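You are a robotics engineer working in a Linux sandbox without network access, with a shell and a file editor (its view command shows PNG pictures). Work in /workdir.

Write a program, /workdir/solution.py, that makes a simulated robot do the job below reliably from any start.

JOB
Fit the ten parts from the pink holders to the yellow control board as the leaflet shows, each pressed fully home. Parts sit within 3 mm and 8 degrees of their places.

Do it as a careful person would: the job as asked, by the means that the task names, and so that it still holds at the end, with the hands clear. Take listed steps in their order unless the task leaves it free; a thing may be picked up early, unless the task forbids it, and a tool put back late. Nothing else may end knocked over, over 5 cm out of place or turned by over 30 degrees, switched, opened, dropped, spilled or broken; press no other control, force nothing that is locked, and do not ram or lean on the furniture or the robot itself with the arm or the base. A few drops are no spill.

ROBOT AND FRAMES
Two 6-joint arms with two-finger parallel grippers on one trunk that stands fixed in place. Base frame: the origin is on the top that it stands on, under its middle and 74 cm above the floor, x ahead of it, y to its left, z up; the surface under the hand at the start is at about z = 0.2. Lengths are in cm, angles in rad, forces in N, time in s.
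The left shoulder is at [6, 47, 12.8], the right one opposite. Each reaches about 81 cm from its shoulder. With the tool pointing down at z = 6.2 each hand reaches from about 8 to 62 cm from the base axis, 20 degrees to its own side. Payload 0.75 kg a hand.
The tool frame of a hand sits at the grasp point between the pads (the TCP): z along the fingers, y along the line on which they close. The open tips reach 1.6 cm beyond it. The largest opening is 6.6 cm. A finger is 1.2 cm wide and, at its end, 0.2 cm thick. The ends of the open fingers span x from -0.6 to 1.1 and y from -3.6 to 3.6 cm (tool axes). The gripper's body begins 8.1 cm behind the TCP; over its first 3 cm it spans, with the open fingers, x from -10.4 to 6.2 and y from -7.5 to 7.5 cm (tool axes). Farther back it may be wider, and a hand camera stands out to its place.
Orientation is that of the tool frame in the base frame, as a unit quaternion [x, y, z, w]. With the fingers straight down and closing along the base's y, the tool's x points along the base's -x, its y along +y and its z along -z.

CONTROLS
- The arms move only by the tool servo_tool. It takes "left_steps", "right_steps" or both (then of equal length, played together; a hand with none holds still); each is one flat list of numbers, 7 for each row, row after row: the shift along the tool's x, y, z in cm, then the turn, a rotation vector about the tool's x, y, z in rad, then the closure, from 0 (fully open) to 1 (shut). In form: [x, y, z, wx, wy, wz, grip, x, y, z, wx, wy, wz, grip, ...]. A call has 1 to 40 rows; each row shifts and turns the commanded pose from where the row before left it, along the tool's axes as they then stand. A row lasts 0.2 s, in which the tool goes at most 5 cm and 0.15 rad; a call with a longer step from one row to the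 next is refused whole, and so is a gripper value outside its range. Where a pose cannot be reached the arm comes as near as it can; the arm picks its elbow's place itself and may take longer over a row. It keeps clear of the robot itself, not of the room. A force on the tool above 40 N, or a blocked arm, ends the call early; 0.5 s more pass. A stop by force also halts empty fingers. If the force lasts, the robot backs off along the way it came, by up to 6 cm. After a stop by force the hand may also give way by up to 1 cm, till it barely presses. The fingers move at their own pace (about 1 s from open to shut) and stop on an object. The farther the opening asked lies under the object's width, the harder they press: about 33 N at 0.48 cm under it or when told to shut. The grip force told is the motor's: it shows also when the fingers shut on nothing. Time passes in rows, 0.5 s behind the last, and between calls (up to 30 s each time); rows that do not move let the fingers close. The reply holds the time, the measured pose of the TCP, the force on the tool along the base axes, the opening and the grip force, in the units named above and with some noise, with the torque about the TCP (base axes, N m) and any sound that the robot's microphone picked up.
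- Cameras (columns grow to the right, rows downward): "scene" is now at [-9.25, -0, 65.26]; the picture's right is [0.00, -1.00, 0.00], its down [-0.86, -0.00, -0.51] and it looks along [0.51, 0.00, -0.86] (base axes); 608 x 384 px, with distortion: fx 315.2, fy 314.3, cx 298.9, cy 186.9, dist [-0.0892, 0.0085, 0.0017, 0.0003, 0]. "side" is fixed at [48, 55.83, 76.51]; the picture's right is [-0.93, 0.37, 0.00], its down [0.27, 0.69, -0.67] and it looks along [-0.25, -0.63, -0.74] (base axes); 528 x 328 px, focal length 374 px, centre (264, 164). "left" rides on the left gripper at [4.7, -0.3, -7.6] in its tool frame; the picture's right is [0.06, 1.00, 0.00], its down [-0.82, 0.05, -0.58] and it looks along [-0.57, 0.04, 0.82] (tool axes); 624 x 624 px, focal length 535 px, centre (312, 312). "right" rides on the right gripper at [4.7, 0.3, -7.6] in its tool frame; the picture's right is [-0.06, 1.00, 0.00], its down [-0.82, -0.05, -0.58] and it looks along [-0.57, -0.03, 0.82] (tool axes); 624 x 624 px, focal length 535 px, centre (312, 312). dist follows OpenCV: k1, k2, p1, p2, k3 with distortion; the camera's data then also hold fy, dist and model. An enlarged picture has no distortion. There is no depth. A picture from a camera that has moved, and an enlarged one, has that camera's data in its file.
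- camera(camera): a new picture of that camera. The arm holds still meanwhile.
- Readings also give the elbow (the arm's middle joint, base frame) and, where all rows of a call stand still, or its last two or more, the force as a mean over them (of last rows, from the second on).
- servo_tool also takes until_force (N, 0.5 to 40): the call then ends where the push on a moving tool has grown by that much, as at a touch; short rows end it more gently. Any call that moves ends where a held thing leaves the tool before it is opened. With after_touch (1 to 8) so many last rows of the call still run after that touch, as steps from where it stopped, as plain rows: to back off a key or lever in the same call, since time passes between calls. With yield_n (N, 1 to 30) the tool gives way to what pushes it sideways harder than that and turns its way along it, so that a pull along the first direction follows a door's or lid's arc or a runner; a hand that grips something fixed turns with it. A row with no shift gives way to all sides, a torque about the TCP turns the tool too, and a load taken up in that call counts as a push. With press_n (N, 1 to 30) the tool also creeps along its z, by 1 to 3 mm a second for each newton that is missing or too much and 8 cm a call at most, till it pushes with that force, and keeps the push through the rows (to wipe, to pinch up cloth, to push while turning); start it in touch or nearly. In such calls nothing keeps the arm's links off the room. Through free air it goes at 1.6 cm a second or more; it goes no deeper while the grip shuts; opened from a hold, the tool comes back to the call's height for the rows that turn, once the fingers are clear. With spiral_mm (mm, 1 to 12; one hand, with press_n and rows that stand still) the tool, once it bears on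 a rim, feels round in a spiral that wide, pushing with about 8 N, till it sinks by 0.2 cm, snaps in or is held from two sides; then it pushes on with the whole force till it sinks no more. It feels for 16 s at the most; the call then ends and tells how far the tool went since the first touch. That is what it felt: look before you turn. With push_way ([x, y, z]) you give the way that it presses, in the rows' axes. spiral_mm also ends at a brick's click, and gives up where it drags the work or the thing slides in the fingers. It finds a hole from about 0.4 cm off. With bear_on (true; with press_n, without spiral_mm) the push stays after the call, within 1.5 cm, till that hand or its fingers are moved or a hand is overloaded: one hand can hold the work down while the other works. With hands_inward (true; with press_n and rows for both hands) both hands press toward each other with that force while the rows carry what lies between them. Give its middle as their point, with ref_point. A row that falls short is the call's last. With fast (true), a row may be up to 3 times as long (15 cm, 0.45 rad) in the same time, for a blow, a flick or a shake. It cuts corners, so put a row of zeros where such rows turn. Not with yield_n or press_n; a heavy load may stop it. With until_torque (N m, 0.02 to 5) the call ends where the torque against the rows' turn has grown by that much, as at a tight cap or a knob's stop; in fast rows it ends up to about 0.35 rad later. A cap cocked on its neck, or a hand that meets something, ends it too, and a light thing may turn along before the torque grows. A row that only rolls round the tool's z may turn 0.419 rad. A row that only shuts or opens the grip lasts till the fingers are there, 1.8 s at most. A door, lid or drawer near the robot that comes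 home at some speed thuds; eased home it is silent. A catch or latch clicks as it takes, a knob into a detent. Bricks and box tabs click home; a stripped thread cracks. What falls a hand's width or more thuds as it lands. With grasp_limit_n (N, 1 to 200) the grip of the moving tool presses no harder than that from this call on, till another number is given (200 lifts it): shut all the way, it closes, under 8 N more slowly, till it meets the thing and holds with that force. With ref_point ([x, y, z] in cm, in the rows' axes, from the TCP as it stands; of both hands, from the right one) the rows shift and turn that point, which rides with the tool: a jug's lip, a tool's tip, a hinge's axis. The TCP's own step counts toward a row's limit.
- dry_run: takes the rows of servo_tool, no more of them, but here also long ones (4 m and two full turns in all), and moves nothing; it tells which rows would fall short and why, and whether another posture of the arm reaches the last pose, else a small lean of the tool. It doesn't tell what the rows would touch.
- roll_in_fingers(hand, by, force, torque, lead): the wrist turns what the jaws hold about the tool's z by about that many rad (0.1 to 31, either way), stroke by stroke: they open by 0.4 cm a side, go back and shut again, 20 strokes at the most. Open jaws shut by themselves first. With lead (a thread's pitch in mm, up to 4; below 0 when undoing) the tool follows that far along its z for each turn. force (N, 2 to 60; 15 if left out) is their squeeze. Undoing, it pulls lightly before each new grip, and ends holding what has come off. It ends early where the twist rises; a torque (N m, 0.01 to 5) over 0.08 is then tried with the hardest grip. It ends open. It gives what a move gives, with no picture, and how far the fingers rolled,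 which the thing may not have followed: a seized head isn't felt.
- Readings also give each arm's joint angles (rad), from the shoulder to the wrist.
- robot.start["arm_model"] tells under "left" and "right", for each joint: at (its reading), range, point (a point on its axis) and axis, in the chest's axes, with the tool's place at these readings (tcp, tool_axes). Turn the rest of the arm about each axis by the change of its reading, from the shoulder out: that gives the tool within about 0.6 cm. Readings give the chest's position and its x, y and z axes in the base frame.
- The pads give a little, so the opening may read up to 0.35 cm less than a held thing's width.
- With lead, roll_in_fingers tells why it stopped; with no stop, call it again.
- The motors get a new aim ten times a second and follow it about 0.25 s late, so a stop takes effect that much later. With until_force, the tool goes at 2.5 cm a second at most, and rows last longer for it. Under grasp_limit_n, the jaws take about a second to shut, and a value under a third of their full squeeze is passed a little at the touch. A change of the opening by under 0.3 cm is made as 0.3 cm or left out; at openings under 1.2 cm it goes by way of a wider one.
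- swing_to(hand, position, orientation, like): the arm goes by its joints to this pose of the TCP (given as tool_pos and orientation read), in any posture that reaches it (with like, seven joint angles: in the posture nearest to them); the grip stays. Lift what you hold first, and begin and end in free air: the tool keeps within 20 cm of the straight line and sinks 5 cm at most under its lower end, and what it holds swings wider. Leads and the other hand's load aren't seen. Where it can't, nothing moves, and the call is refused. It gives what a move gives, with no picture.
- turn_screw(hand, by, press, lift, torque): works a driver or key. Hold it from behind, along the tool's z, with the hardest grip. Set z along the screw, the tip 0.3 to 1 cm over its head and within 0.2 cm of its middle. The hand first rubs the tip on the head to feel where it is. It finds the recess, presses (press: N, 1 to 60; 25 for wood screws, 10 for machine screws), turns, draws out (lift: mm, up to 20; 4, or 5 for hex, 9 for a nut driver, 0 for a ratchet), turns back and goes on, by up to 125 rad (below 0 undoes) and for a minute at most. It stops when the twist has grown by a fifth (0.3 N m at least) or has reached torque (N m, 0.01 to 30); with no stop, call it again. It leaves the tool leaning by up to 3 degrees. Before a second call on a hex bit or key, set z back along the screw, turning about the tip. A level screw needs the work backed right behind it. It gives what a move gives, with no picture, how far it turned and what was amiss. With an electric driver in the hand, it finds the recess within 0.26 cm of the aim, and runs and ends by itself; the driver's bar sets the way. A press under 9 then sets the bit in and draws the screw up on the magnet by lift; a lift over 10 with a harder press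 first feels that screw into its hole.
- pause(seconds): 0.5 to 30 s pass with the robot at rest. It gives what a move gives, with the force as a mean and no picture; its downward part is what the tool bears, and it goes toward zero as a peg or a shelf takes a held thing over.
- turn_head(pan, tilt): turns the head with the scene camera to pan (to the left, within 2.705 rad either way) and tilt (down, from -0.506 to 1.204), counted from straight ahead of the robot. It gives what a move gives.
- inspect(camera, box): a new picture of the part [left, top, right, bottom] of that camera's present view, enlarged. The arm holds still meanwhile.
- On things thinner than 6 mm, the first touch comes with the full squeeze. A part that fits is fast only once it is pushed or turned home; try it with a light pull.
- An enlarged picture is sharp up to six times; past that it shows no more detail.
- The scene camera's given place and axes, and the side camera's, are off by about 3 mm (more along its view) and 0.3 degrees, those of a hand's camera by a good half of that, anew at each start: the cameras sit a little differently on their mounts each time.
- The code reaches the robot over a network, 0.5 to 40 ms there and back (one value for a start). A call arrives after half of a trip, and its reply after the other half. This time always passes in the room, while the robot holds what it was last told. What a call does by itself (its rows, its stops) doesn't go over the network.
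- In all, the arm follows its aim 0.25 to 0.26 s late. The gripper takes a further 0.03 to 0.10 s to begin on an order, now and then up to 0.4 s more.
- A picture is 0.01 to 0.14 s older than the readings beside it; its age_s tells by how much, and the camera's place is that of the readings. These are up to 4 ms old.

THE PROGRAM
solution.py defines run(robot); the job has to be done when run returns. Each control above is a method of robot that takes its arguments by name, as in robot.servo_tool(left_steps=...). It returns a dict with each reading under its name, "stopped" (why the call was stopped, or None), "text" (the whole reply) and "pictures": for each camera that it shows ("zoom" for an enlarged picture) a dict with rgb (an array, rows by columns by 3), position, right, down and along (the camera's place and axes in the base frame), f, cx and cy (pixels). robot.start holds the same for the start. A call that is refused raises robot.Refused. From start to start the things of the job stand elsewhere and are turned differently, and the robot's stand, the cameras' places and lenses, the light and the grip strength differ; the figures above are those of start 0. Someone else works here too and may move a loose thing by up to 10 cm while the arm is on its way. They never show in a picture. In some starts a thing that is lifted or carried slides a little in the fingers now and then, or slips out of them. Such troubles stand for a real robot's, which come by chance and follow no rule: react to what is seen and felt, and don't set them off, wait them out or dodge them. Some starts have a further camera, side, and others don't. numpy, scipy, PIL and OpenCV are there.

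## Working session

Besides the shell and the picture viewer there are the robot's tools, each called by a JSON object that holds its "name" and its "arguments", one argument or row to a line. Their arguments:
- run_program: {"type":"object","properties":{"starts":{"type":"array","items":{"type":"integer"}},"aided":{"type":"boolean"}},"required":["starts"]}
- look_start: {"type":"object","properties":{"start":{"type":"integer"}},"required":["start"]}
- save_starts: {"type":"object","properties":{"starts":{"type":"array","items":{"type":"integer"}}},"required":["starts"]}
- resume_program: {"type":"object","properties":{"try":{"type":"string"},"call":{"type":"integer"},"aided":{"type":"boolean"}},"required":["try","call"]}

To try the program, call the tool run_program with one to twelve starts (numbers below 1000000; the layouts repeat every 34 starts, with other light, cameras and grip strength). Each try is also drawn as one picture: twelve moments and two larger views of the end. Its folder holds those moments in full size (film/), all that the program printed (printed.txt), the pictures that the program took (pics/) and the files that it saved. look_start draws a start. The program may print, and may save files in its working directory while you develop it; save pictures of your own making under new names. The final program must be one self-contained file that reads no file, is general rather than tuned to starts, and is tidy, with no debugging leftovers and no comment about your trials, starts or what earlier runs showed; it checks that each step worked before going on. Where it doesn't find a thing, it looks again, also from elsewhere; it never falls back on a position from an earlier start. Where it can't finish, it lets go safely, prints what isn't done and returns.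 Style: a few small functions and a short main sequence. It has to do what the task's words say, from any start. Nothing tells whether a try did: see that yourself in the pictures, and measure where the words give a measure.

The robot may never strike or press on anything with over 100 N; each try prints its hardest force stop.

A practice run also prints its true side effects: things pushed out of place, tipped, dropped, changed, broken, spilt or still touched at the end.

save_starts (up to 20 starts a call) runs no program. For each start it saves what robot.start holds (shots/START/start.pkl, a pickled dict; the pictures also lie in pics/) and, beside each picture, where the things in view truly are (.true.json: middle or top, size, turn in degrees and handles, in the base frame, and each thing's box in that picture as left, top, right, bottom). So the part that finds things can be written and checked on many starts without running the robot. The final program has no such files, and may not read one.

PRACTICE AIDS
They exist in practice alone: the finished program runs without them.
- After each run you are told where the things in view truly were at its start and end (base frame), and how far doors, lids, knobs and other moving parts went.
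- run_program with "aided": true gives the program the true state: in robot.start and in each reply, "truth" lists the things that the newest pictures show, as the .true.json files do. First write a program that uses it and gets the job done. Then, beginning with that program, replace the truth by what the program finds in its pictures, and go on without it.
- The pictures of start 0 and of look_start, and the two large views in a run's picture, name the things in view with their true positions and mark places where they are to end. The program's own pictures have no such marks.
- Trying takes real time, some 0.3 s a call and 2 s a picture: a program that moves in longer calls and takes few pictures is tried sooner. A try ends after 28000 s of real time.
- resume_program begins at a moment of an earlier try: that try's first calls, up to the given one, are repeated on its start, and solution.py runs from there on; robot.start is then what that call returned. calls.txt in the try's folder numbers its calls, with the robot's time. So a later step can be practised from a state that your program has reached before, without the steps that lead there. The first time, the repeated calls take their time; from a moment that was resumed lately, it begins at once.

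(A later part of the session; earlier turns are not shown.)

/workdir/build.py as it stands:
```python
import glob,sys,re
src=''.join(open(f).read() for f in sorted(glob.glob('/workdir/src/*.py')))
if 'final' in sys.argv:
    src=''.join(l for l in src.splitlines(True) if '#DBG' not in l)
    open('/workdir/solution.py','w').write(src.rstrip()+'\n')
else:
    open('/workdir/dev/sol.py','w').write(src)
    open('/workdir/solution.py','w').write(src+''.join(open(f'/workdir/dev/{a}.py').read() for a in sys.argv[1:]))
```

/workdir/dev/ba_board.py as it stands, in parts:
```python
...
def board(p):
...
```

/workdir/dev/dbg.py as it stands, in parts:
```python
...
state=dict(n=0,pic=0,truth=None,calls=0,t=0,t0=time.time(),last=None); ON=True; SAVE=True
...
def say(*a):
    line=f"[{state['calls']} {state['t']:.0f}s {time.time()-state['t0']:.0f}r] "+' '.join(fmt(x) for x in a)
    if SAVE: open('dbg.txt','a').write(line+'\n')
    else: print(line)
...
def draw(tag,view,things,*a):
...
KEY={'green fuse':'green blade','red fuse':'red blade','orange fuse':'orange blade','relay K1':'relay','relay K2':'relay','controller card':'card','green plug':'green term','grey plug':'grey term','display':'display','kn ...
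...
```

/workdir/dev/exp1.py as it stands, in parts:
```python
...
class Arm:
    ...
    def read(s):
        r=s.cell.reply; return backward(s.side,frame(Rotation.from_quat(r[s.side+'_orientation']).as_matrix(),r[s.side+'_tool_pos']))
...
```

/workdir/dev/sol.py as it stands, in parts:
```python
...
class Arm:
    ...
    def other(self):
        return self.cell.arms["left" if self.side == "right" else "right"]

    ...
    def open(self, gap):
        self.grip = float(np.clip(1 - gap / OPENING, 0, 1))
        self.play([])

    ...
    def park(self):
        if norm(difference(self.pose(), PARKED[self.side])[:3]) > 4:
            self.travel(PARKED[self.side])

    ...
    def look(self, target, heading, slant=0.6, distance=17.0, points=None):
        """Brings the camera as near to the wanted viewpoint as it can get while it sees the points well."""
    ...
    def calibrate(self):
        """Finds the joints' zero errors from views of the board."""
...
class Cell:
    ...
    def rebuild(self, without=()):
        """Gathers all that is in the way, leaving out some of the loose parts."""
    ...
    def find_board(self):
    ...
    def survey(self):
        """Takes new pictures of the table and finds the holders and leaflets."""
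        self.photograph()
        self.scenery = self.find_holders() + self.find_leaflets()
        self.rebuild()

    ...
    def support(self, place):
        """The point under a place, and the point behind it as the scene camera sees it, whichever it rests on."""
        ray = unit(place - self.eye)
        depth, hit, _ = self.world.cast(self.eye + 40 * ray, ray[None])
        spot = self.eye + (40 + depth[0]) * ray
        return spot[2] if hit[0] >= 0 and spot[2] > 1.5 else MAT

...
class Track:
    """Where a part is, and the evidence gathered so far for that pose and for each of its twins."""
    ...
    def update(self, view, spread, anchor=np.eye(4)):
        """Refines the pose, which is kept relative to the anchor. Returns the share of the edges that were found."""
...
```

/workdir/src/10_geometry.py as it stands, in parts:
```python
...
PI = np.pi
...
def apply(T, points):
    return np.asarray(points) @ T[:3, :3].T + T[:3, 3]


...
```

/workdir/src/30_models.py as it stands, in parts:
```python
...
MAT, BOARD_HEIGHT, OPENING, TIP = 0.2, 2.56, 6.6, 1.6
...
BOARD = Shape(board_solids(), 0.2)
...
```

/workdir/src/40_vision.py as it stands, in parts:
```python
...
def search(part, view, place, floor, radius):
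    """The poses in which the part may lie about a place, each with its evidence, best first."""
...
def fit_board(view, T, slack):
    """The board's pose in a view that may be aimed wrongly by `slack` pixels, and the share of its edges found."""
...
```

```bash
cd /workdir; cat src/60_cell.py src/70_plans.py
```

```text
# ---------------------------------------------------------------- the table as the scene camera sees it

MAP_SCALE = 6
MAP = grid(np.arange(5, 62, 1 / MAP_SCALE), np.arange(-46, 44, 1 / MAP_SCALE))


class Cell:
    """The robot and what is known of the table."""

    def __init__(self, robot, parts):
        self.robot, self.reply, self.parts = robot, robot.start, parts
        self.board, self.correction, self.gain = None, np.eye(4), np.ones(3)
        self.scenery, self.loose, self.fitted = [], {}, []
        self.arms = {side: Arm(self, side) for side in SHOULDERS}
        self.rebuild()

    def rebuild(self, without=()):
        """Gathers all that is in the way, leaving out some of the loose parts."""
        solids = ROBOT_BULK + self.scenery + (placed(BOARD_BULK, self.board) if self.board is not None else [])
        for part in self.fitted:
            solids += placed(part.bulk, self.board @ part.seat)
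        for part, T in self.loose.items():
            solids += placed(part.bulk, T) * (part not in without)
        self.world = Shape(solids, 0.7)

    def view(self, target, zoom):
        local = apply(inv(self.correction @ camera_pose(self.overview)), target)
        reply = self.robot.inspect(camera="scene", box=zoom_box(self.overview, local, zoom))
        picture = reply["pictures"]["zoom"]
        view = View(picture, self.correction @ camera_pose(picture), self.gain)
        dbg.shot(view, picture, reply, None) #DBG
        return view

    def photograph(self):
        """Maps the table's colours, as seen from above, with both arms out of the way."""
        for arm in self.arms.values():
            arm.park()
        self.views = [self.view(np.array([x, y, 0]), 2.4) for x in (18, 44) for y in (-22, 20)]
        self.eye = self.views[0].eye

    def chart(self, height):
        points, chart = np.dstack([MAP, np.full(MAP.shape[:2], height)]), np.zeros(MAP.shape[:2] + (3,), "f4")
        for view in self.views:
            pixels = view.pixels(points)
            chart[view.inside(pixels)] = view.colours(pixels)[view.inside(pixels)]
        return chart

    def charted(self, points, height):
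        """The cells of a chart in which points appear."""
        flat = self.eye + (points - self.eye) * (height - self.eye[2]) / np.minimum(points[:, 2:] - self.eye[2], -5)
        return ((flat[:, :2] - MAP[0, 0]) * MAP_SCALE).round().astype("i4")

    def find_board(self):
        for arm in self.arms.values():
            arm.park()
        self.reply = self.robot.turn_head(pan=0.0, tilt=1.0)
        self.overview = self.robot.camera(camera="scene")["pictures"]["scene"]
        self.photograph()
        chart = self.chart(BOARD_HEIGHT)
        yellow = (np.minimum(chart[..., 0], chart[..., 1]) > 2 * chart[..., 2] + 15).astype("f4")
        column, row = cv2.minMaxLoc(cv2.blur(yellow, (14 * MAP_SCALE, 22 * MAP_SCALE)))[3]
        T = shift(*MAP[row, column], BOARD_HEIGHT)
        for _ in range(2):
            view = self.view(T[:3, 3], 4)
            T, share = fit_board(view, T, 48)
            self.gain = self.gain * white_balance(view, T)
        dbg.draw("board", view, [(BOARD, T)], share, self.gain, T[:3, 3]) #DBG
        if share < 0.25:
            raise Setback("the control board is not to be seen")
        sight = T[:3, 3] - self.eye
        self.board = frame(rot(z=rotvec(T)[2]), self.eye + sight * (BOARD_HEIGHT - self.eye[2]) / sight[2])
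        self.correction = self.board @ inv(T) @ self.correction

    def survey(self):
        """Takes new pictures of the table and finds the holders and leaflets."""
        self.photograph()
        self.scenery = self.find_holders() + self.find_leaflets()
        self.rebuild()

    def find_holders(self):
        chart, solids = self.chart(2.3), []
        red, green, blue = chart.transpose(2, 0, 1)
        pink = (red > 1.17 * green) & (blue > 0.85 * green) & (red < 1.7 * green) & (red > 90)
        for outline in cv2.findContours(pink.astype("u1"), cv2.RETR_EXTERNAL, cv2.CHAIN_APPROX_SIMPLE)[0]:
            if cv2.contourArea(outline) > 80 * MAP_SCALE**2:
                centre, size, angle = cv2.minAreaRect(outline)
                yaw = np.radians(angle) + PI / 2 * (size[1] > size[0])
                T = frame(rot(z=yaw), [*MAP[0, 0] + np.array(centre) / MAP_SCALE + [0.5, 0], MAT])
                view = min(self.views, key=lambda view: norm(view.pixels(T[:3, 3]) - view.size / 2))
                fits = [(shape, fit(shape, T, view, (1, 1, 0.02, 0.003, 0.003, 0.1), (12, 8, 5, 3))) for shape in HOLDERS]
                shape, T = max(fits, key=lambda pair: agreement(*pair, view)[0])
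                dbg.draw("holder", view, [(shape, T)], T[:3, 3], np.degrees(rotvec(T)[2]), shape.corners[:, 2].max()) #DBG
                solids += placed(shape.solids, T)
        return solids

    def find_leaflets(self):
        """Wedges that lean back from where white paper meets the darker mats."""
        light = self.chart(MAT).min(2)
        step = cv2.blur(np.clip(np.roll(light, -3, 1) - np.roll(light, 3, 1), -60, 60), (1, 7 * MAP_SCALE))
        foot = (step > 30) & (MAP[..., 0] > 40)
        first = np.where(foot.any(1), foot.argmax(1), -99)
        solids = []
        for rows in np.split(np.arange(len(first)), np.flatnonzero(np.abs(np.diff(first)) > 3) + 1):
            if len(rows) > 3 * MAP_SCALE and first[rows[0]] > 0:
                line = np.polyfit(MAP[rows, 0, 1], MAP[0, first[rows], 0], 1)
                ends = MAP[rows[0], 0, 1] - 1.5, MAP[rows[-1], 0, 1] + 1.5
                solids.append(("white", np.array([[np.polyval(line, y) + back, y, z] for y in ends
                                                  for back, z in ((0, 0), (13, 27), (21, 0))]), 0.0))
                dbg.say("leaflet", np.polyval(line, ends), np.array(ends)) #DBG
        return solids

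    def support(self, place):
        """The point under a place, and the point behind it as the scene camera sees it, whichever it rests on."""
        ray = unit(place - self.eye)
        depth, hit, _ = self.world.cast(self.eye + 40 * ray, ray[None])
        spot = self.eye + (40 + depth[0]) * ray
        return spot[2] if hit[0] >= 0 and spot[2] > 1.5 else MAT

    def candidates(self, part, count):
        """The places at which something of the part's colour stands out, likeliest first."""
        paint, chart = part.shape.paint[0], self.chart(1.2)
        known = np.zeros(chart.shape[:2], "u1")
        for solid, colour in zip(self.world.solids, self.world.paint):
            if solid[0] == "white" or likeness(colour, paint) > 0.3:
                cv2.fillConvexPoly(known, cv2.convexHull(self.charted(solid[1], 1.2)), 1)
        known = cv2.dilate(known | (chart.sum(2) == 0), np.ones((5, 5)))
        like = np.max([likeness(chart, colour) for colour in part.shape.paint[[0, -1]][:1 + (part.name == "display")]], axis=0)
        like *= novelty(chart, MAP_SCALE) * (1 - known)
        score = cv2.GaussianBlur(like, (0, 0), 0.7 * MAP_SCALE) - cv2.blur(like, (7 * MAP_SCALE,) * 2)
        score *= (MAP[..., 1] < 35) & (MAP[..., 1] > -43)
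        places = []
        while len(places) < count:
            _, best, _, (column, row) = cv2.minMaxLoc(score)
            if best < 0.08:
                break
            places.append((best, np.array([*MAP[row, column], 1.2])))
            cv2.circle(score, (column, row), 3 * MAP_SCALE, 0, -1)
        return places

    def sightings(self, part, count=4):
        """The poses that the part may have at each candidate place, as (evidence, pose), best first."""
        found = []
        for score, place in self.candidates(part, count):
            floor = self.support(place)
            place = self.eye + (place - self.eye) * (floor + 1 - self.eye[2]) / (place[2] - self.eye[2])
            view = self.view(place, 6)
            view.blockers = [(self.world, np.eye(4))]
            found.append(search(part, view, place, floor, 1.6)[0])
            dbg.draw("sighting " + part.name, view, [(part.shape, found[-1][1])], score, found[-1][0], place) #DBG
        return sorted(found, key=lambda entry: -entry[0])


# ---------------------------------------------------------------- choosing grasps and poses

Grasp = collections.namedtuple("Grasp", "cost tool width opening")
UP = np.array([0, 0, 1.0])


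def grasps(part, toward, limit):
    """Ways to pinch the part, cheapest first, with the tool at most `limit` off a direction in the part's frame."""
    half, found = part.body / 2, []
    centre = np.array([0, 0, half[2]])
    closings = [(spin[:3, 0], part.body[0], 0) for spin in part.spins] if part.round else [
        (sign * axis, width, 0) for axis, width in zip(np.eye(3)[:2], part.body) for sign in (1, -1)]
    closings += [(sign * UP, 2 * (part.body[2] - part.middle[2]), 1.5) for sign in (1, -1)]
    for closing, width, penalty in closings:
        if abs(closing @ toward) > np.sin(min(limit, 0.7)):
            continue
        straight = unit(toward - closing * (closing @ toward))
        for tilt in np.arange(-4, 5) * 0.2:
            approach = rot(*closing * tilt) @ straight
            off = np.arccos(np.clip(approach @ toward, -1, 1))
            if off > limit:
                continue
            R = np.c_[np.cross(closing, approach), closing, approach]
            deep, wide = [np.min(half / (np.abs(R[:, k]) + 1e-6)) for k in (2, 0)]
            for short, aside, spare in itertools.product((0.2, 0.35, 0.55, 0.8, 1.2), (0, -0.45, 0.45), (1.4, 0.7)):
                overlap = 2 * deep - short
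                if overlap > 0.4:
                    tip = (part.middle if penalty else centre) + approach * min(deep - short, 2 - deep) + R[:, 0] * (aside * wide - 0.25)
                    cost = penalty + 1.5 * off + max(0, 1.2 - overlap) + 0.3 * short + abs(aside) + 0.5 * (spare < 1)
                    found.append(Grasp(cost, frame(R, tip - TIP * approach), width, round(min(width + spare, OPENING), 1)))
    return sorted(found, key=lambda grasp: grasp.cost)


def strain(arm, T):
    """The cost of an awkward posture."""
    q = arm.solve(T) - arm.offset
    room = leeway(arm.side, q)
    return np.inf if room < 0.02 else 4 * max(0, 0.15 - room) + 3 * max(0, 0.7 - q[2]) + 2 * max(0, 0.6 - q[4])


def tightness(gap, least=0.12, ample=0.5):
    """The cost of passing this close."""
    return np.inf if gap < least else 1.5 * max(0, ample - gap) / (ample - least)


def plan_insertion(arm, part, tool, width):
    """The cost of seating the part with this grasp, and the seat, in the turn that suits best."""
    best, slant = (np.inf, None), np.arccos(np.clip(-tool[2, 2], -1, 1))
    for spin in part.spins if slant < 0.62 else ():
        seat = arm.cell.board @ part.seat @ spin
        T = seat @ tool
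        facing_out = unit(part.seat[:2, 3] + [0.01, 0]) @ -T[:2, 0]
        cost = 2 * slant + strain(arm, T) + strain(arm, shift(z=4) @ T) + 0.2 * (1 + facing_out)
        if cost < best[0]:
            cost += tightness(clearance(hand_shape(round(width + 0.8, 1)), T, arm.cell.world), 0.05, 0.2)
            best = (cost, seat) if cost < best[0] else best
    return best


def receiving_grasps(arm, part):
    """The grasps from above with which this arm can seat the part, cheapest first."""
    found = []
    for grasp in grasps(part, -UP, 0.45):
        if abs(grasp.tool[:3, 0] @ (grasp.tool[:3, 3] - part.middle * UP) + 0.25) < 0.3:
            found.append(grasp._replace(cost=grasp.cost + plan_insertion(arm, part, grasp.tool, grasp.width)[0]))
    return sorted((grasp for grasp in found if grasp.cost < np.inf), key=lambda grasp: grasp.cost)


def plan_meeting(giver, part, tool, width, offers):
    """The cost, the taker's grasp and the part's pose for handing it over low above the free table."""
    taker, hand, usable = giver.other, hand_shape(round(width, 1)), []
    for offer in offers:
        if len(usable) < 4 or offer.cost < sorted(cost for cost, _ in usable)[3]:
            gap = min(clearance(hand_shape(offer.opening), inv(tool) @ offer.tool @ shift(z=-back), hand) for back in (0, 1.5))
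            usable += [(offer.cost + tightness(gap, 0.08, 0.35), offer)] * bool(gap > 0.08)
    inward, options = -np.sign(SHOULDERS[giver.side][1]) * PI / 2, []
    for cost, offer in sorted(usable, key=lambda entry: entry[0])[:4]:
        for swing, slant, roll in itertools.product((-1, -0.6, 0, 0.6, 1), (0.45, 0.8, 1.15, 1.5), np.arange(12) * PI / 6):
            R = rot(z=inward + swing) @ rot(y=PI - slant) @ rot(z=roll) @ tool[:3, :3].T
            facing = R @ offer.tool[:3, 2]
            if facing[2] < 0.15 and facing[1] * inward < 0.1:
                for x, z in ((15, 9), (17, 14), (22, 18)):
                    T = frame(R, (x, 0, z))
                    total = cost + 0.08 * z + strain(giver, T @ tool) + strain(taker, T @ offer.tool)
                    options += [(total, offer, T)] * bool(total < np.inf)
    for cost, offer, T in sorted(options, key=lambda option: option[0])[:60]:
        poses = [(arm, T @ grip @ shift(z=-back)) for arm, grip in ((giver, tool), (taker, offer.tool)) for back in (0, 5)]
        if all(arm.leeway(P) > 0.03 and apply(P, hand.corners)[:, 2].min() > 3 and clearance(hand, P, arm.cell.world) > 2
               for arm, P in poses):
            return cost, offer, T
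    return np.inf, None, None


def plan_pick(arm, part, T):
    """The best grasp of a loose part; its cost counts the whole way to the socket."""
    floor = min(MAT, max(apply(T, part.shape.corners)[:, 2].min(), MAT - 0.3))
    offers, options = None, []
    for grasp in grasps(part, T[:3, :3].T @ -UP, 0.85):
        if len(options) >= 40 or (options and grasp.cost > min(option.cost for option in options) + 1.5):
            break
        tool, hand = T @ grasp.tool, hand_shape(grasp.opening)
        cost = grasp.cost + tightness(apply(tool, hand.corners)[:, 2].min() - floor, 0.12, 0.15)
        cost += cost < np.inf and strain(arm, tool) + strain(arm, tool @ shift(z=-4))
        cost += cost < np.inf and tightness(min(clearance(hand, tool @ shift(z=-back), arm.cell.world) for back in (0, 1.5, 4)))
        if cost < np.inf:
            options.append(grasp._replace(cost=cost))
    best, tried = None, []
    for grasp in sorted(options, key=lambda option: option.cost):
        if (best and grasp.cost > best.cost) or len(tried) == 6:
            break
        if any(norm(rotvec(inv(grasp.tool) @ other)) < 0.3 for other in tried):
            continue
        tried.append(grasp.tool)
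        rest = plan_insertion(arm, part, grasp.tool, grasp.width)[0]
        if rest == np.inf:
            offers = receiving_grasps(arm.other, part) if offers is None else offers
            rest = min(plan_meeting(arm, part, grasp.tool, grasp.width, offers)[0], 7.0)
        best = grasp._replace(cost=grasp.cost + rest) if best is None or grasp.cost + rest < best.cost else best
    return best
```

```bash
cd /workdir; cat src/80_skills.py; cat dev/dbg.py dev/e_one.py dev/ov.py dev/log.sh dev/show.py
```

```text
# ---------------------------------------------------------------- handling the parts

class Track:
    """Where a part is, and the evidence gathered so far for that pose and for each of its twins."""

    def __init__(self, part, pose):
        self.part, self.pose, self.votes, self.width = part, pose, np.zeros(len(part.twins)), None

    def update(self, view, spread, anchor=np.eye(4)):
        """Refines the pose, which is kept relative to the anchor. Returns the share of the edges that were found."""
        part = self.part
        T, evidence = follow(part, anchor @ self.pose, view, spread)
        self.votes += evidence - evidence[0]
        best = int(self.votes.argmax())
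        if best:
            T, self.votes = fit(part.shape, T @ part.twins[best], view, spread, (3,)), np.roll(self.votes, -best)
        self.pose = inv(anchor) @ T
        found, length = agreement(part.shape, T, view)
        dbg.draw("track " + part.name, view, [(part.shape, T)], found / length, length, evidence, self.votes - self.votes[0], dbg.error(view, part, T)) #DBG
        return found / length


def examine(arm, part, guess):
    """Looks at a loose part from two sides and tells how it lies."""
    cell = arm.cell
    place, floor = apply(guess, part.middle), apply(guess, part.shape.corners)[:, 2].min()
    floor = cell.support(place) if floor > 1.0 else MAT
    arm.open(OPENING)
    heading = np.arctan2(*(place - SHOULDERS[arm.side])[1::-1]) if abs(guess[2, 2]) > 0.9 else np.arctan2(guess[1, 2], guess[0, 2])
    arm.look(place, heading + 0.5, points=apply(guess, part.shape.corners))
    view = arm.view(place, 1.6)
    view.blockers.append((cell.world, np.eye(4)))
    found = search(part, view, place, floor, 1.8)[:5]
    dbg.draw("examine " + part.name, view, [(part.shape, found[0][1])], np.array([f[0] for f in found]), dbg.error(view, part, found[0][1])) #DBG
    place = apply(found[0][1], part.middle)
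    arm.look(place, np.arctan2(view.pose[1, 2], view.pose[0, 2]) + 2.2, points=apply(found[0][1], part.shape.corners))
    second = arm.view(place, 1.6)
    second.blockers.append((cell.world, np.eye(4)))
    spread = (0.25, 0.25, 0.15, 0.08, 0.08, 0.08)
    T = max(found, key=lambda entry: entry[0] + follow(part, entry[1], second, spread)[1][0])[1]
    track = Track(part, T)
    if min(track.update(view, spread), track.update(second, spread)) < 0.2:
        raise Setback(f"the {part.name} is not where it seemed to be")
    return track


def close_in(arm, track, grasp, spread, anchor, ups=(5, 2.2)):
    """Brings the open hand round the part, looking at it again on the way, and shuts it."""
    part, first = track.part, track.pose
    for back in ups:
        goal = anchor() @ first @ grasp.tool @ shift(z=-back)
        if back == ups[0]:
            arm.travel(goal)
            arm.open(grasp.opening)
        arm.settle(goal, 0.3)
        view = arm.view()
        view.blockers.append((arm.cell.world, np.eye(4)))
        if track.update(view, spread, anchor()) < 0.15:
            raise Setback(f"lost sight of the {part.name}")
        first = min((track.pose @ twin for twin in part.twins), key=lambda T: norm(rotvec(inv(T) @ first)))
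    arm.settle(anchor() @ first @ grasp.tool, 0.13, pace=0.6)
    dbg.say("grasp", difference(arm.pose(), anchor() @ first @ grasp.tool)) #DBG
    held = inv(arm.pose()) @ anchor() @ track.pose
    arm.open(0)
    dbg.say("gap", arm.gap, grasp.width, arm.cell.reply[arm.side + "_grasp_force"]) #DBG
    if not grasp.width - 0.55 < arm.gap < grasp.width + 0.4 or arm.gap < 0.1:
        arm.open(grasp.opening)
        raise Setback(f"missed the {part.name}")
    held[1, 3] -= apply(held, part.middle)[1]
    track.pose, track.width, arm.held = held, grasp.width, track


def check_hold(arm, spread=(0.2, 0.2, 0.2, 0.1, 0.1, 0.1), view=None):
    """Measures anew how the part sits in the fingers."""
    track, view = arm.held, view or arm.view()
    if arm.gap < max(0.1, track.width - 0.6):
        arm.held = None
        raise Setback(f"the {track.part.name} has slipped out")
    track.update(view, spread, view.tool)
    dbg.say("held", track.pose[:3, 3], np.degrees(rotvec(track.pose @ turn(x=PI))), arm.gap) #DBG


def back_off(arm, distance):
    """Draws the hand back along its fingers."""
    arm.glide(arm.pose() @ shift(z=-distance), learn=False)


def lift(arm, height):
    """Raises the hand, leaning away from the shoulder where the elbow needs the room."""
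    T = arm.pose()
    outward = unit(np.r_[(T[:3, 3] - SHOULDERS[arm.side])[:2], 0])
    goals = [shift(*UP * height + outward * lean * height) @ T for lean in (0, 0.4, -0.4, 0.8)]
    arm.glide(max(goals, key=lambda goal: min(arm.leeway(goal), 0.02)), 1.5, learn=False)


def pick(cell, part):
    cell.survey()
    cell.loose.pop(part, None)
    cell.rebuild()
    guess = cell.sightings(part)[0][1]
    plans = [(plan.cost, side) for side, arm in cell.arms.items() if (plan := plan_pick(arm, part, guess))]
    dbg.say("plans", plans) #DBG
    if not plans:
        raise Setback(f"no way to get at the {part.name}")
    arm = cell.arms[min(plans)[1]]
    track = examine(arm, part, guess)
    grasp = plan_pick(arm, part, track.pose)
    if not grasp:
        raise Setback(f"no way to get at the {part.name}")
    dbg.say("pick", arm.side, grasp.cost, grasp.width, grasp.opening, grasp.tool[:3, 2], grasp.tool[:3, 3]) #DBG
    close_in(arm, track, grasp, (0.2, 0.2, 0.15, 0.05, 0.05, 0.05), lambda: np.eye(4))
    back_off(arm, 3)
    lift(arm, 4)
    check_hold(arm)
    return arm


def hand_over(giver, offer, meeting):
    taker, track = giver.other, giver.held
    giver.travel(meeting @ inv(track.pose))
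    check_hold(giver)
    close_in(taker, track, offer, (0.3, 0.3, 0.3, 0.05, 0.05, 0.05), giver.pose)
    giver.held = None
    giver.open(giver.gap + 1.6)
    back_off(giver, 5)
    check_hold(taker)
    giver.park()
    return taker


def seat_error(arm, seat):
    """Sees the board and the held part together; returns the seat's pose and the part's."""
    part, view = arm.held.part, arm.view()
    check_hold(arm, (0.1, 0.1, 0.1, 0.04, 0.04, 0.04), view)
    T = view.tool @ arm.held.pose
    view.blockers += [(part.shape, T)] + [(other.shape, arm.cell.board @ other.seat) for other in arm.cell.fitted]
    board, share = fit_board(view, arm.cell.board, 12)
    seat = board @ inv(arm.cell.board) @ seat
    dbg.draw("seat " + part.name, view, [(BOARD, board)], share, difference(board, arm.cell.board), "off", apply(inv(seat) @ T, [0, 0, -part.pins]), np.degrees(rotvec(inv(seat) @ T)), arm.cell.reply[arm.side + "_contact_force"]) #DBG
    return seat, T


def insert(arm, seat):
    track, part = arm.held, arm.held.part
    arm.travel(seat @ shift(z=part.pins + 2.5) @ inv(track.pose))
    for height in (1.2, 0.4, 0.4):
        true_seat, T = seat_error(arm, seat)
        arm.settle(true_seat @ shift(z=part.pins + height) @ inv(track.pose), 0.1, pace=0.5)
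    for height in (part.pins - 0.4, 0, -0.5, -1):
        true_seat, T = seat_error(arm, seat)
        arm.glide(true_seat @ shift(z=height) @ inv(track.pose), 0.25, learn=False)
    true_seat, T = seat_error(arm, seat)
    arm.glide(arm.pose(), learn=False)
    arm.open(arm.gap + 1.0)
    arm.held = None
    back_off(arm, 4)
    view = arm.view()
    board, share = fit_board(view, arm.cell.board, 12)
    track.pose = T
    track.update(view, (0.2, 0.2, 0.3, 0.05, 0.05, 0.05))
    dbg.say("seated", difference(inv(board) @ track.pose, inv(arm.cell.board) @ seat)) #DBG
    lift(arm, 4)


def fit_part(cell, part):
    arm = pick(cell, part)
    tool = inv(arm.held.pose)
    cost, seat = plan_insertion(arm, part, tool, arm.held.width)
    if seat is None:
        cost, offer, meeting = plan_meeting(arm, part, tool, arm.held.width, receiving_grasps(arm.other, part))
        dbg.say("meeting", cost, offer and (offer.width, offer.opening, offer.tool[:3, 1], offer.tool[:3, 2], offer.tool[:3, 3]), meeting is not None and meeting[:3, 2:].T.ravel()) #DBG
        if offer is None:
            raise Setback("no meeting")
        arm = hand_over(arm, offer, meeting)
        cost, seat = plan_insertion(arm, part, inv(arm.held.pose), arm.held.width)
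    insert(arm, seat)
    cell.fitted.append(part)
    cell.rebuild()


import numpy as np, cv2, os, pickle, time, sys
np.set_printoptions(suppress=True,precision=2,linewidth=200)
state=dict(n=0,pic=0,truth=None,calls=0,t=0,t0=time.time(),last=None); ON=True; SAVE=True
def fmt(a):
    if isinstance(a,(float,np.floating)): return f'{a:.2f}'
    return str(a)
def say(*a):
    line=f"[{state['calls']} {state['t']:.0f}s {time.time()-state['t0']:.0f}r] "+' '.join(fmt(x) for x in a)
    if SAVE: open('dbg.txt','a').write(line+'\n')
    else: print(line)
def moved(arm):
    r=arm.cell.reply; state['calls']+=1; state['t']=r['time_s']
    head=r['text'].split('time_s')[0].strip()
    extra=[l for l in r['text'].splitlines() if not l.startswith(('time_s','left','right','chest','head pan'))]
    if r['stopped'] or extra: say('REPLY',arm.side,r['stopped'],extra)
def shot(view,picture,reply,arm):
    state['calls']+=1; state['pic']+=1; view.rgb=picture['rgb']; view.id=state['calls']; view.picture=picture; view.arm=arm
    view.truth=reply.get('truth')
def draw(tag,view,things,*a):
    say(f'#{state["n"]}',tag,*a)
    if not ON: return
    import __main__
    from sol import visible_edges,apply
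    shape,T=things[0]; u=view.pixels(apply(T,shape.corners)); lo,hi=u.min(0),u.max(0)
    c=(lo+hi)/2; half=max((hi-lo).max()*.75,40)
    if half>250: c,half=view.size/2,max(view.size)/2
    S=400; k=S/2/half; M=np.array([[k,0,S/2-k*c[0]],[0,k,S/2-k*c[1]]])
    img=cv2.warpAffine(np.clip(view.image[...,::-1]*1.15,0,255).astype('u1'),M,(S,S),flags=cv2.INTER_LINEAR)
    for (shape,T),col in zip(things,((255,0,255),(255,255,0),(0,255,255))):
        for p in view.pixels(apply(T,visible_edges(shape,T,view)[0]))@M[:,:2].T+M[:,2]: cv2.circle(img,tuple(np.round(p*8).astype(int)),5,col,-1,cv2.LINE_AA,3)
    lab=f'{state["n"]} {tag} '+' '.join(fmt(x) for x in a[:2])
    cv2.putText(img,lab,(3,14),0,.45,(0,0,0),3); cv2.putText(img,lab,(3,14),0,.45,(0,255,255),1)
    os.makedirs('ov',exist_ok=True); cv2.imwrite(f'ov/{state["n"]:03d}.jpg',img)
    if SAVE:
        p={k:v for k,v in view.picture.items() if k!='rgb'}; arm=view.arm
        rec=dict(tag=tag,picture=p,jpg=cv2.imencode('.png',view.rgb)[1],pose=view.pose,gain=view.image.mean((0,1))/view.rgb.mean((0,1)),T=[t for _,t in things],args=a,truth=view.truth,
          blockers=[(s.solids,t) for s,t in view.blockers],side=arm and arm.side,gap=arm and arm.gap,tool=getattr(view,'tool',None),joints=getattr(view,'joints',None),id=view.id)
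        pickle.dump(rec,open(f'ov/{state["n"]:03d}.pkl','wb'))
    state['n']+=1
KEY={'green fuse':'green blade','red fuse':'red blade','orange fuse':'orange blade','relay K1':'relay','relay K2':'relay','controller card':'card','green plug':'green term','grey plug':'grey term','display':'display','knob':'knob'}
def error(view,part,T):
    if not view.truth: return ''
    c=T[:3,:3]@part.middle+T[:3,3]; ts=[t for t in view.truth if KEY[part.name] in t['name']]
    if not ts: return 'no truth'
    t=min(ts,key=lambda t:np.linalg.norm(c-t['centre'])); yaw=np.degrees(np.arctan2(-T[1,1],-T[0,1]))
    return f"true {t['centre']} err {c-t['centre']} yaw {(yaw-t['yaw']+180)%360-180:.0f} tilt {np.degrees(np.arccos(np.clip(T[2,2],-1,1))):.0f}/{t['tilt']}"
def run(robot):
    cell = Cell(robot, parts_in_order())
    cell.find_board(); cell.survey()
    for arm in cell.arms.values():
        arm.calibrate(); arm.park()
    for part in cell.parts[:2]:
        try: fit_part(cell, part)
        except Setback as e: dbg.say('SETBACK', e); print(e); break
"""usage: ov.py RUN n n-m ...  -> tmp/a.png"""
import sys; sys.path.insert(0,'/workdir/dev')
from show import *
d=rundir(sys.argv[1]); ids=[]
for a in sys.argv[2:]:
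    if a[0].isdigit(): ids+=list(range(int(a.split('-')[0]),int(a.split('-')[-1])+1))
    else: ids+=[int(l.split('#')[1].split()[0]) for l in open(d+'/dbg.txt') if '#' in l and a in l]
ims=[cv2.imread(f'{d}/ov/{i:03d}.jpg') for i in ids]; ims=[i for i in ims if i is not None]
if len(ims)>20: ims=[cv2.resize(i,(266,266),interpolation=cv2.INTER_AREA) for i in ims]
cv2.imwrite('/workdir/tmp/a.png',montage(ims,min(len(ims),4 if len(ims)<=12 else 5 if len(ims)<=20 else 7)))
#!/bin/bash
# usage: log.sh RUN [from-line] : prints debug log without calibration noise
d=$(ls -d /workdir/runs/$1* | head -1); grep -v -e adjust -e calibrate -e leaflet -e holder -e sighting $d/dbg.txt | sed 's/  */ /g; s/\[ /[/g; s/np.float64//g' | cut -c1-230 | tail -n +${2:-1}
import sys,pickle,glob,os; sys.path.insert(0,'/workdir')
from tools_montage import *
def rundir(run):
    d='/workdir/runs/'+run
    return d if os.path.isdir(d) else sorted(glob.glob(d+'*'))[0]
def pics(run):
    return [e for e in pickle.load(open(rundir(run)+'/log.pkl','rb')) if e[0]=='pic']
def bgr(p): return np.ascontiguousarray(p['rgb'][...,::-1])
```

View /workdir/start0/pics/000_scene.png

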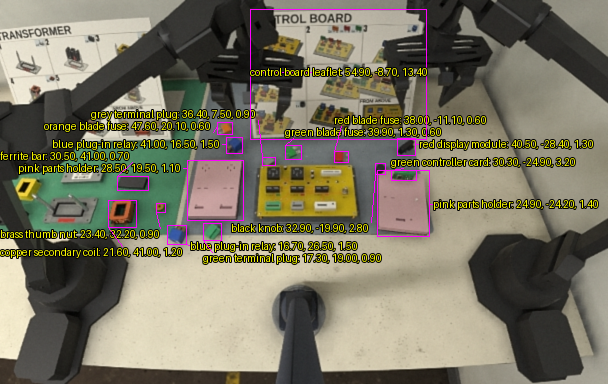

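```bash
cd /workdir; head -c 1500 runs/014*/calls.txt; echo; tail -5 runs/014*/calls.txt | cut -c1-300; ls runs/014*/ ; ls runs/014*/pics | wc -l; du -sh runs/* | tail -8; df -h . | tail -1; dev/log.sh 014 | head -70
```

```text
1 3.0 s servo_tool
2 5.2 s servo_tool
3 6.2 s turn_head
4 6.2 s camera
5 6.2 s inspect
6 6.3 s inspect
7 6.3 s inspect
8 6.3 s inspect
9 6.4 s inspect
10 6.7 s inspect
11 7.0 s inspect
12 7.0 s inspect
13 7.0 s inspect
14 7.0 s inspect
15 11.3 s servo_tool
16 11.3 s camera
17 14.8 s servo_tool
18 14.8 s camera
19 17.1 s servo_tool
20 17.1 s camera
21 20.9 s servo_tool
22 20.9 s camera
23 28.6 s servo_tool
24 28.6 s camera
25 31.9 s servo_tool
26 31.9 s camera
27 34.3 s servo_tool
28 34.3 s camera
29 38.7 s servo_tool
30 42.5 s servo_tool
31 42.5 s camera
32 46.0 s servo_tool
33 46.0 s camera
34 48.2 s servo_tool
35 48.2 s camera
36 51.9 s servo_tool
37 51.9 s camera
38 59.5 s servo_tool
39 59.5 s camera
40 62.8 s servo_tool
41 62.8 s camera
42 65.1 s servo_tool
43 65.1 s camera
44 69.2 s servo_tool
45 69.2 s inspect
46 69.2 s inspect
47 69.2 s inspect
48 69.3 s inspect
49 69.7 s inspect
50 70.0 s inspect
51 70.3 s inspect
52 70.6 s inspect
53 73.0 s servo_tool
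54 78.4 s servo_tool
55 78.4 s inspect
56 86.2 s servo_tool
57 86.3 s inspect
58 91.5 s servo_tool
59 92.5 s servo_tool
60 93.4 s servo_tool
61 93.4 s camera
62 94.8 s servo_tool
63 94.8 s camera
64 96.4 s servo_tool
65 97.6 s servo_tool
66 98.9 s servo_tool
67 100.2 s servo_tool
68 100.2 s camera
69 109.5 s servo_tool
70 110.4 s servo_tool
71 110.4 s camera
72 113.9 s servo_tool
73 114.8 s servo_tool
74 115.7 s servo_tool
75 115.7 s camera
76 117.3 s servo_tool
77 117.3 s camera
78 119.2 s servo_tool
79 120.1 s servo_t
174 247.6 s servo_tool
175 248.5 s servo_tool
176 250.0 s servo_tool
177 250.0 s camera
178 251.5 s servo_tool
calls.txt
dbg.txt
film
film.png
ov
pics
printed.txt
solution.py
158
23M	runs/008_start8
23M	runs/008_start9
138M	runs/009_start0
7.6M	runs/010_start0
6.2M	runs/011_start0
6.2M	runs/012_start0
50M	runs/013_start0
85M	runs/014_start0
/dev/vda        252G  2.3G   79G   3% /
[8 5s 7r] #0 board 0.55 [1.07 1.06 1.05] [27.55 -1.84 2.45]
[50 69s 62r] plans [((2.881837790266709), 'left'), ((2.1682579553535355), 'right')]
[53 78s 67r] #23 examine green fuse [13.24 3.6 0.3 -0.08 -0.7 ] true [39.9, 1.3, 0.6] err [0.39 0.06 -0.07] yaw 2 tilt 95/88
[55 86s 71r] #24 track green fuse 0.30 26.78 [12.97] [0.] true [39.9, 1.3, 0.6] err [0.38 0.07 -0.09] yaw 2 tilt 96/88
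[55 86s 72r] #25 track green fuse 0.31 19.07 [11.16] [0.] true [39.9, 1.3, 0.6] err [0.29 0.07 -0.08] yaw 0 tilt 95/88
[55 86s 72r] pick right 3.52 3.40 4.80 [-0.97 0.25 0. ] [1.5 -0.12 0.5 ]
[59 93s 77r] #26 track green fuse 0.31 21.87 [13.15] [0.] true [39.9, 1.3, 0.6] err [0.29 0. -0.12] yaw -2 tilt 94/88
[61 95s 78r] #27 track green fuse 0.35 21.75 [12.96] [0.] true [39.9, 1.3, 0.6] err [0.28 0.02 -0.16] yaw -1 tilt 92/88
[62 96s 79r] grasp [0.01 0.08 0.05 -0. -0. -0. ]
[63 98s 80r] gap 3.28 3.40 32.90
[66 100s 83r] #28 track green fuse 0.30 20.74 [9.08] [0.] true [39.1, 1.0, 6.2] err [0.49 0.02 -0.32] yaw -1 tilt 92/88
[66 100s 83r] held [0.16 -0.54 1.61] [61.83 78.79 -77.68] 3.28
[66 100s 83r] meeting 0.97 ((2.9), (4.3), array([-0., -1., -0.]), array([0., 0., -1.]), array([-0.25, 0. , 1.8 ])) [0.25 0.32 0.91 15. 0. 9. ]
[69 110s 93r] #29 track green fuse 0.38 21.09 [11.56] [0.] true [15.1, -0.4, 10.3] err [0.39 0.39 -0.15] yaw -2 tilt 22/20
[69 110s 93r] held [0.14 -0.51 1.65] [61.28 76.6 -78.83] 3.28
[73 116s 99r] #30 track green fuse 0.45 8.09 [5.61] [0.] true [15.1, -0.5, 10.2] err [0.41 0.19 -0.08] yaw 0 tilt 22/20
[75 117s 101r] #31 track green fuse 0.33 8.42 [3.53] [0.] true [15.1, -0.5, 10.1] err [0.36 0.17 -0.06] yaw 0 tilt 22/20
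[81 124s 106r] grasp [-0.03 -0.02 0.22 -0. -0. -0. ]
[82 125s 107r] gap 2.78 2.90 33.20
[85 128s 110r] #32 track green fuse 0.18 14.86 [2.45] [0.] true [15.1, -0.5, 10.0] err [0.39 0.19 -0.2 ] yaw 1 tilt 19/20
[85 128s 110r] held [0.09 0.01 2.06] [2.52 -1.91 -0.36] 2.78
[89 140s 121r] #33 track green fuse 0.36 14.15 [8.06] [0.] true [26.3, 5.7, 8.7] err [0.37 0.17 -0.17] yaw -0 tilt 1/2
[89 140s 121r] held [0.08 0.04 2.05] [1.4 -3.34 0.32] 2.78
[89 140s 121r] #34 seat green fuse 0.56 [0.03 -0.02 -0.01 0. 0. -0. ] off [0.38 0.05 2.88] [-0.44 1.15 -0.41] [-2.8, 6.1, -0.2]
[92 143s 124r] #35 track green fuse 0.36 14.20 [8.08] [0.] true [26.7, 5.8, 7.2] err [0.38 0.11 -0.21] yaw 0 tilt 0/3
[92 143s 124r] held [0.08 0.05 2.03] [0.94 -3.56 0.23] 2.78
[92 143s 124r] #36 seat green fuse 0.60 [0.02 0. -0.01 -0. 0. -0. ] off [-0.02 0.04 1.34] [-0.28 0.11 -0.17] [-0.8, -1.1, 3.2]
[95 145s 127r] #37 track green fuse 0.36 14.17 [8.07] [0.] true [26.7, 5.7, 6.3] err [0.38 0.16 -0.22] yaw -1 tilt 0/3
[95 145s 127r] held [0.08 0.05 2.02] [1.1 -3.69 0.36] 2.78
[95 145s 127r] #38 seat green fuse 0.55 [0.03 -0.01 -0. -0. 0. -0. ] off [0. 0.11 0.42] [0.24 0.04 0.02] [0.7, -1.4, 2.0]
[97 146s 128r] #39 track green fuse 0.37 14.15 [8.13] [0.] true [26.7, 5.8, 6.2] err [0.33 0.16 -0.2 ] yaw 0 tilt 1/3
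[97 146s 128r] held [0.09 0.04 2.02] [1.72 -3.43 0.57] 2.78
[97 146s 128r] #40 seat green fuse 0.54 [-0.01 0.03 -0.05 0. 0. -0. ] off [0.04 0.05 0.39] [0.59 -0.32 -0.18] [-3.1, 4.4, 0.0]
[99 148s 130r] #41 track green fuse 0.40 14.11 [8.8] [0.] true [26.8, 5.8, 5.6] err [0.39 0.14 -0.2 ] yaw -1 tilt 0/3
[99 148s 130r] held [0.08 0.04 2.02] [1.58 -3.67 0.41] 2.78
[99 148s 130r] #42 seat green fuse 0.52 [0.03 0.01 -0.01 -0. -0. -0. ] off [-0.11 0.04 -0.24] [-0.06 0.18 0.24] [-1.4, 3.0, 4.4]
[101 150s 132r] #43 track green fuse 0.49 14.18 [10.81] [0.] true [26.8, 5.8, 5.2] err [0.35 0.1 -0.15] yaw 0 tilt 0/2
[101 150s 132r] held [0.08 0.05 2.01] [1.22 -3.67 0.28] 2.78
[101 150s 132r] #44 seat green fuse 0.53 [0. -0.01 -0.01 -0. -0. -0. ] off [-0.1 0.05 -0.58] [-0.18 0.26 -0.14] [1.2, 1.2, 10.0]
[103 152s 135r] #45 track green fuse 0.48 14.14 [10.59] [0.] true [26.8, 5.8, 5.1] err [0.35 0.12 -0.13] yaw 0 tilt 1/2
[103 152s 135r] held [0.07 0.05 2. ] [1. -4.14 0.17] 2.78
[103 152s 135r] #46 seat green fuse 0.52 [-0.01 -0. -0.01 -0. -0. -0. ] off [-0.12 0.05 -0.67] [0.22 0.72 -0.17] [0.0, 0.8, 16.2]
[105 154s 137r] #47 track green fuse 0.47 14.13 [10.35] [0.] true [26.8, 5.8, 5.1] err [0.39 0.13 -0.14] yaw -0 tilt 1/2
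[105 154s 137r] held [0.07 0.05 1.99] [0.92 -4.23 0.19] 2.78
[105 154s 137r] #48 seat green fuse 0.52 [0.02 0. -0.01 -0. 0. -0. ] off [-0.12 0.05 -0.68] [0.54 0.47 -0.26] [-3.6, 9.0, 19.6]
[109 158s 141r] #49 track green fuse 0.50 13.51 [10.92] [0.] true [26.8, 5.8, 5.1] err [0.3 0.13 -0.06] yaw 0 tilt 1/0
[109 158s 141r] seated [0.03 -0.03 0.54 0. -0.03 -0. ]
[117 163s 150r] plans [((6.386565358489836), 'left'), ((1.9824106186818218), 'right')]
[120 171s 155r] #54 examine red fuse [17.53 6.73 2.01 2.01 0.73] true [38.0, -11.1, 0.6] err [0.37 -0.02 -0.15] yaw 1 tilt 90/88
[122 175s 158r] #55 track red fuse 0.38 28.29 [17.8] [0.] true [38.0, -11.1, 0.6] err [0.37 0. -0.18] yaw 1 tilt 90/88
[122 175s 158r] #56 track red fuse 0.26 23.34 [10.21] [0.] true [38.0, -11.1, 0.6] err [0.35 0.06 -0.23] yaw 0 tilt 89/88
[122 175s 159r] pick right 2.33 2.90 4.30 [-0.98 0. -0.21] [1.51 0. 1.17]
[128 190s 167r] #57 track red fuse 0.25 20.58 [9.81] [0.] true [38.0, -11.1, 0.6] err [0.28 0.1 -0.22] yaw -0 tilt 88/88
[130 191s 168r] #58 track red fuse 0.25 20.00 [8.49] [0.] true [38.0, -11.1, 0.6] err [0.29 0.07 -0.22] yaw 0 tilt 88/88
[132 194s 170r] grasp [0.01 -0.05 -0.04 0. 0. -0. ]
[133 194s 171r] gap 2.78 2.90 33.50
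[136 197s 174r] #59 track red fuse 0.30 19.53 [8.59] [0.] true [38.1, -11.3, 6.6] err [0.24 0.08 -0.21] yaw 0 tilt 89/90
[136 197s 174r] held [-0.86 -0.02 1.65] [111.93 -0.31 -140.71] 2.78
[136 197s 174r] meeting 1.63 ((0.9), (2.3), array([-1., -0., -0.]), array([0., 0., -1.]), array([0. , 0.25, 2.8 ])) [0.44 0.64 0.63 15. 0. 9. ]
[139 208s 184r] #60 track red fuse 0.35 19.31 [10.21] [0.] true [15.5, -0.3, 9.9] err [0.28 0.37 -0.12] yaw 0 tilt 49/52
[139 208s 184r] held [-0.84 -0.02 1.64] [-110.35 0.2 142.05] 2.78
[144 214s 191r] #61 track red fuse 0.64 9.75 [9.57] [0.] true [15.5, -0.3, 9.8] err [0.37 0.36 -0.3 ] yaw 0 tilt 50/52
[146 215s 193r] #62 track red fuse 0.66 9.71 [9.96] [0.] true [15.4, -0.3, 9.8] err [0.47 0.28 -0.35] yaw -0 tilt 50/52
[147 217s 194r] grasp [0.05 0.04 -0.02 -0. 0. -0. ]
[148 218s 195r] gap 0.78 0.90 32.60
[151 221s 198r] #63 track red fuse 0.46 9.06 [5.88] [0.] true [15.4, -0.4, 9.8] err [0.41 0.3 -0.36] yaw -0 tilt 51/52
[151 221s 198r] held [0.33 0.06 2.9 ] [0.43 0.21 -89.95] 0.78
[154 231s 208r] #64 track red fuse 0.42 9.02 [5.15] [0.] true [26.8, 0.2, 8.7] err [0.34 0.21 -0.27] yaw 1 tilt 1/1
[154 231s 208r] held [0.35 0.07 2.91] [0.23 0.91 -91.06] 0.78
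[154 231s 208r] #65 seat red fuse 0.55 [-0.01 0.02 -0. 0. 0. -0. ] off [-0.06 -0.04 2.77] [-0.4 -0.41 1.55] [-3.3, 8.6, -0.7]
```

```bash
cd /workdir
python3 - <<'E'
import re
p='/workdir/dev/dbg.py'; s=open(p).read()
s=s.replace("r=arm.cell.reply; state['calls']+=1; state['t']","r=arm.cell.reply; state['t']").replace("state['calls']+=1; state['pic']+=1;","state['pic']+=1;")
s+='''
class Proxy:
    def __init__(s,robot): s._r=robot; s.start=robot.start; s.Refused=robot.Refused
    def __getattr__(s,name):
        f=getattr(s._r,name)
        def call(**k):
            r=f(**k); state['calls']+=1; state['last']=r
            if r.get('truth'): state['truth']=r['truth']
            return r
        return call
def checkpoint(cell,tag):
    import copy
    def plain(v):
        n=type(v).__name__
        if n=='Part': return ('@part',v.name)
        if n=='Track': return ('@track',{k:plain(x) for k,x in v.__dict__.items()})
        if n=='Shape': return ('@shape',v.solids)
        if n=='View': return None
        if n in('dict','defaultdict','Counter'): return ('@dict',[(plain(k),plain(x)) for k,x in v.items()],n)
        if n=='list': return [plain(x) for x in v]
        return v
    d=dict(cell={k:plain(v) for k,v in cell.__dict__.items() if k not in('robot','arms','parts','world','views')},
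      arms={s:{k:plain(v) for k,v in a.__dict__.items() if k!='cell'} for s,a in cell.arms.items()},calls=state['calls'],n=state['n'],start=cell.robot.start)
    pickle.dump(d,open(f'ck_{tag}.pkl','wb')); say('CK',tag,'call',state['calls'])
def restore(g,robot,path=None):
    import collections
    d=pickle.load(open(path or open('/workdir/dev/resume.txt').read().strip(),'rb'))
    parts=g['parts_in_order'](); by={p.name:p for p in parts}
    def full(v):
        if isinstance(v,tuple) and len(v)>1 and isinstance(v[0],str) and v[0][0]=='@':
            if v[0]=='@part': return by[v[1]]
            if v[0]=='@shape': return g['Shape'](v[1],.5)
            if v[0]=='@dict':
                r={full(k):full(x) for k,x in v[1]}
                return r if v[2]=='dict' else collections.Counter(r) if v[2]=='Counter' else collections.defaultdict(list,r)
            t=g['Track'].__new__(g['Track']); t.__dict__.update({k:full(x) for k,x in v[1].items()}); return t
        if isinstance(v,list): return [full(x) for x in v]
        return v
    class R: start=d['start']
    cell=g['Cell'](R,parts); cell.robot=robot
    if robot is not None: robot.start=d['start']
    cell.__dict__.update({k:full(v) for k,v in d['cell'].items()})
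    for s,a in cell.arms.items(): a.__dict__.update({k:full(v) for k,v in d['arms'][s].items()})
    state['calls'],state['n']=d['calls'],d['n']; cell.rebuild()
    return cell
def begin(g,robot):
    """returns (cell, resumed)"""
    resumed=robot.start.get('time_s',1)>0.5; robot=Proxy(robot)
    return (restore(g,robot),True) if resumed else (g['Cell'](robot,g['parts_in_order']()),False)
'''
open(p,'w').write(s)
E
cat > dev/e_ba.py <<'E'
def run(robot):
    cell, resumed = dbg.begin(globals(), robot)
    if not resumed:
        cell.find_board(); cell.survey()
        for arm in cell.arms.values():
            arm.calibrate(); arm.park()
        dbg.checkpoint(cell, 'cal')
    cell.survey()
    truth = cell.robot.camera(camera='scene')['truth']
    done = set()
    for part in cell.parts:
        ts = [t for t in truth if dbg.KEY[part.name] in t['name'] and tuple(t['centre']) not in done and t['centre'][1] < 32]
        if not ts: continue
        t = ts[0]; done.add(tuple(t['centre'])); place = np.array(t['centre']) + cell.board[:3, 3] * 0 + [0.3, 0.1, -0.1]
        arm = cell.arms['left' if place[1] > 0 else 'right']
        try:
            arm.other.park()
            floor = cell.support(place) if place[2] > 2.2 else MAT
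            T = None
            for k in range(7):
                arm.look(place, k * 2 * PI / 7, (0.85, 0.5)[k % 2], 14.5)
                view = arm.view(place, 2.2); view.blockers.append((cell.world, np.eye(4)))
                if T is None:
                    e, T = search(part, view, place, floor, 1.2)[0]; track = Track(part, T)
                track.update(view, (0.25, 0.25, 0.15, 0.08, 0.08, 0.08))
        except Setback as e: dbg.say('SETBACK', e)
    arm = cell.arms['right']; arm.other.park(); place = apply(cell.board, [-0.8, -8.8, 1])
    for k in range(7):
        arm.look(place, k * 2 * PI / 7, (0.85, 0.6)[k % 2], 15)
        view = arm.view(place, 1.5); T, share = fit_board(view, cell.board, 24)
        dbg.draw("shaft", view, [(BOARD, T)], share)
E
python3 build.py e_ba
```

```text
(no output)
```

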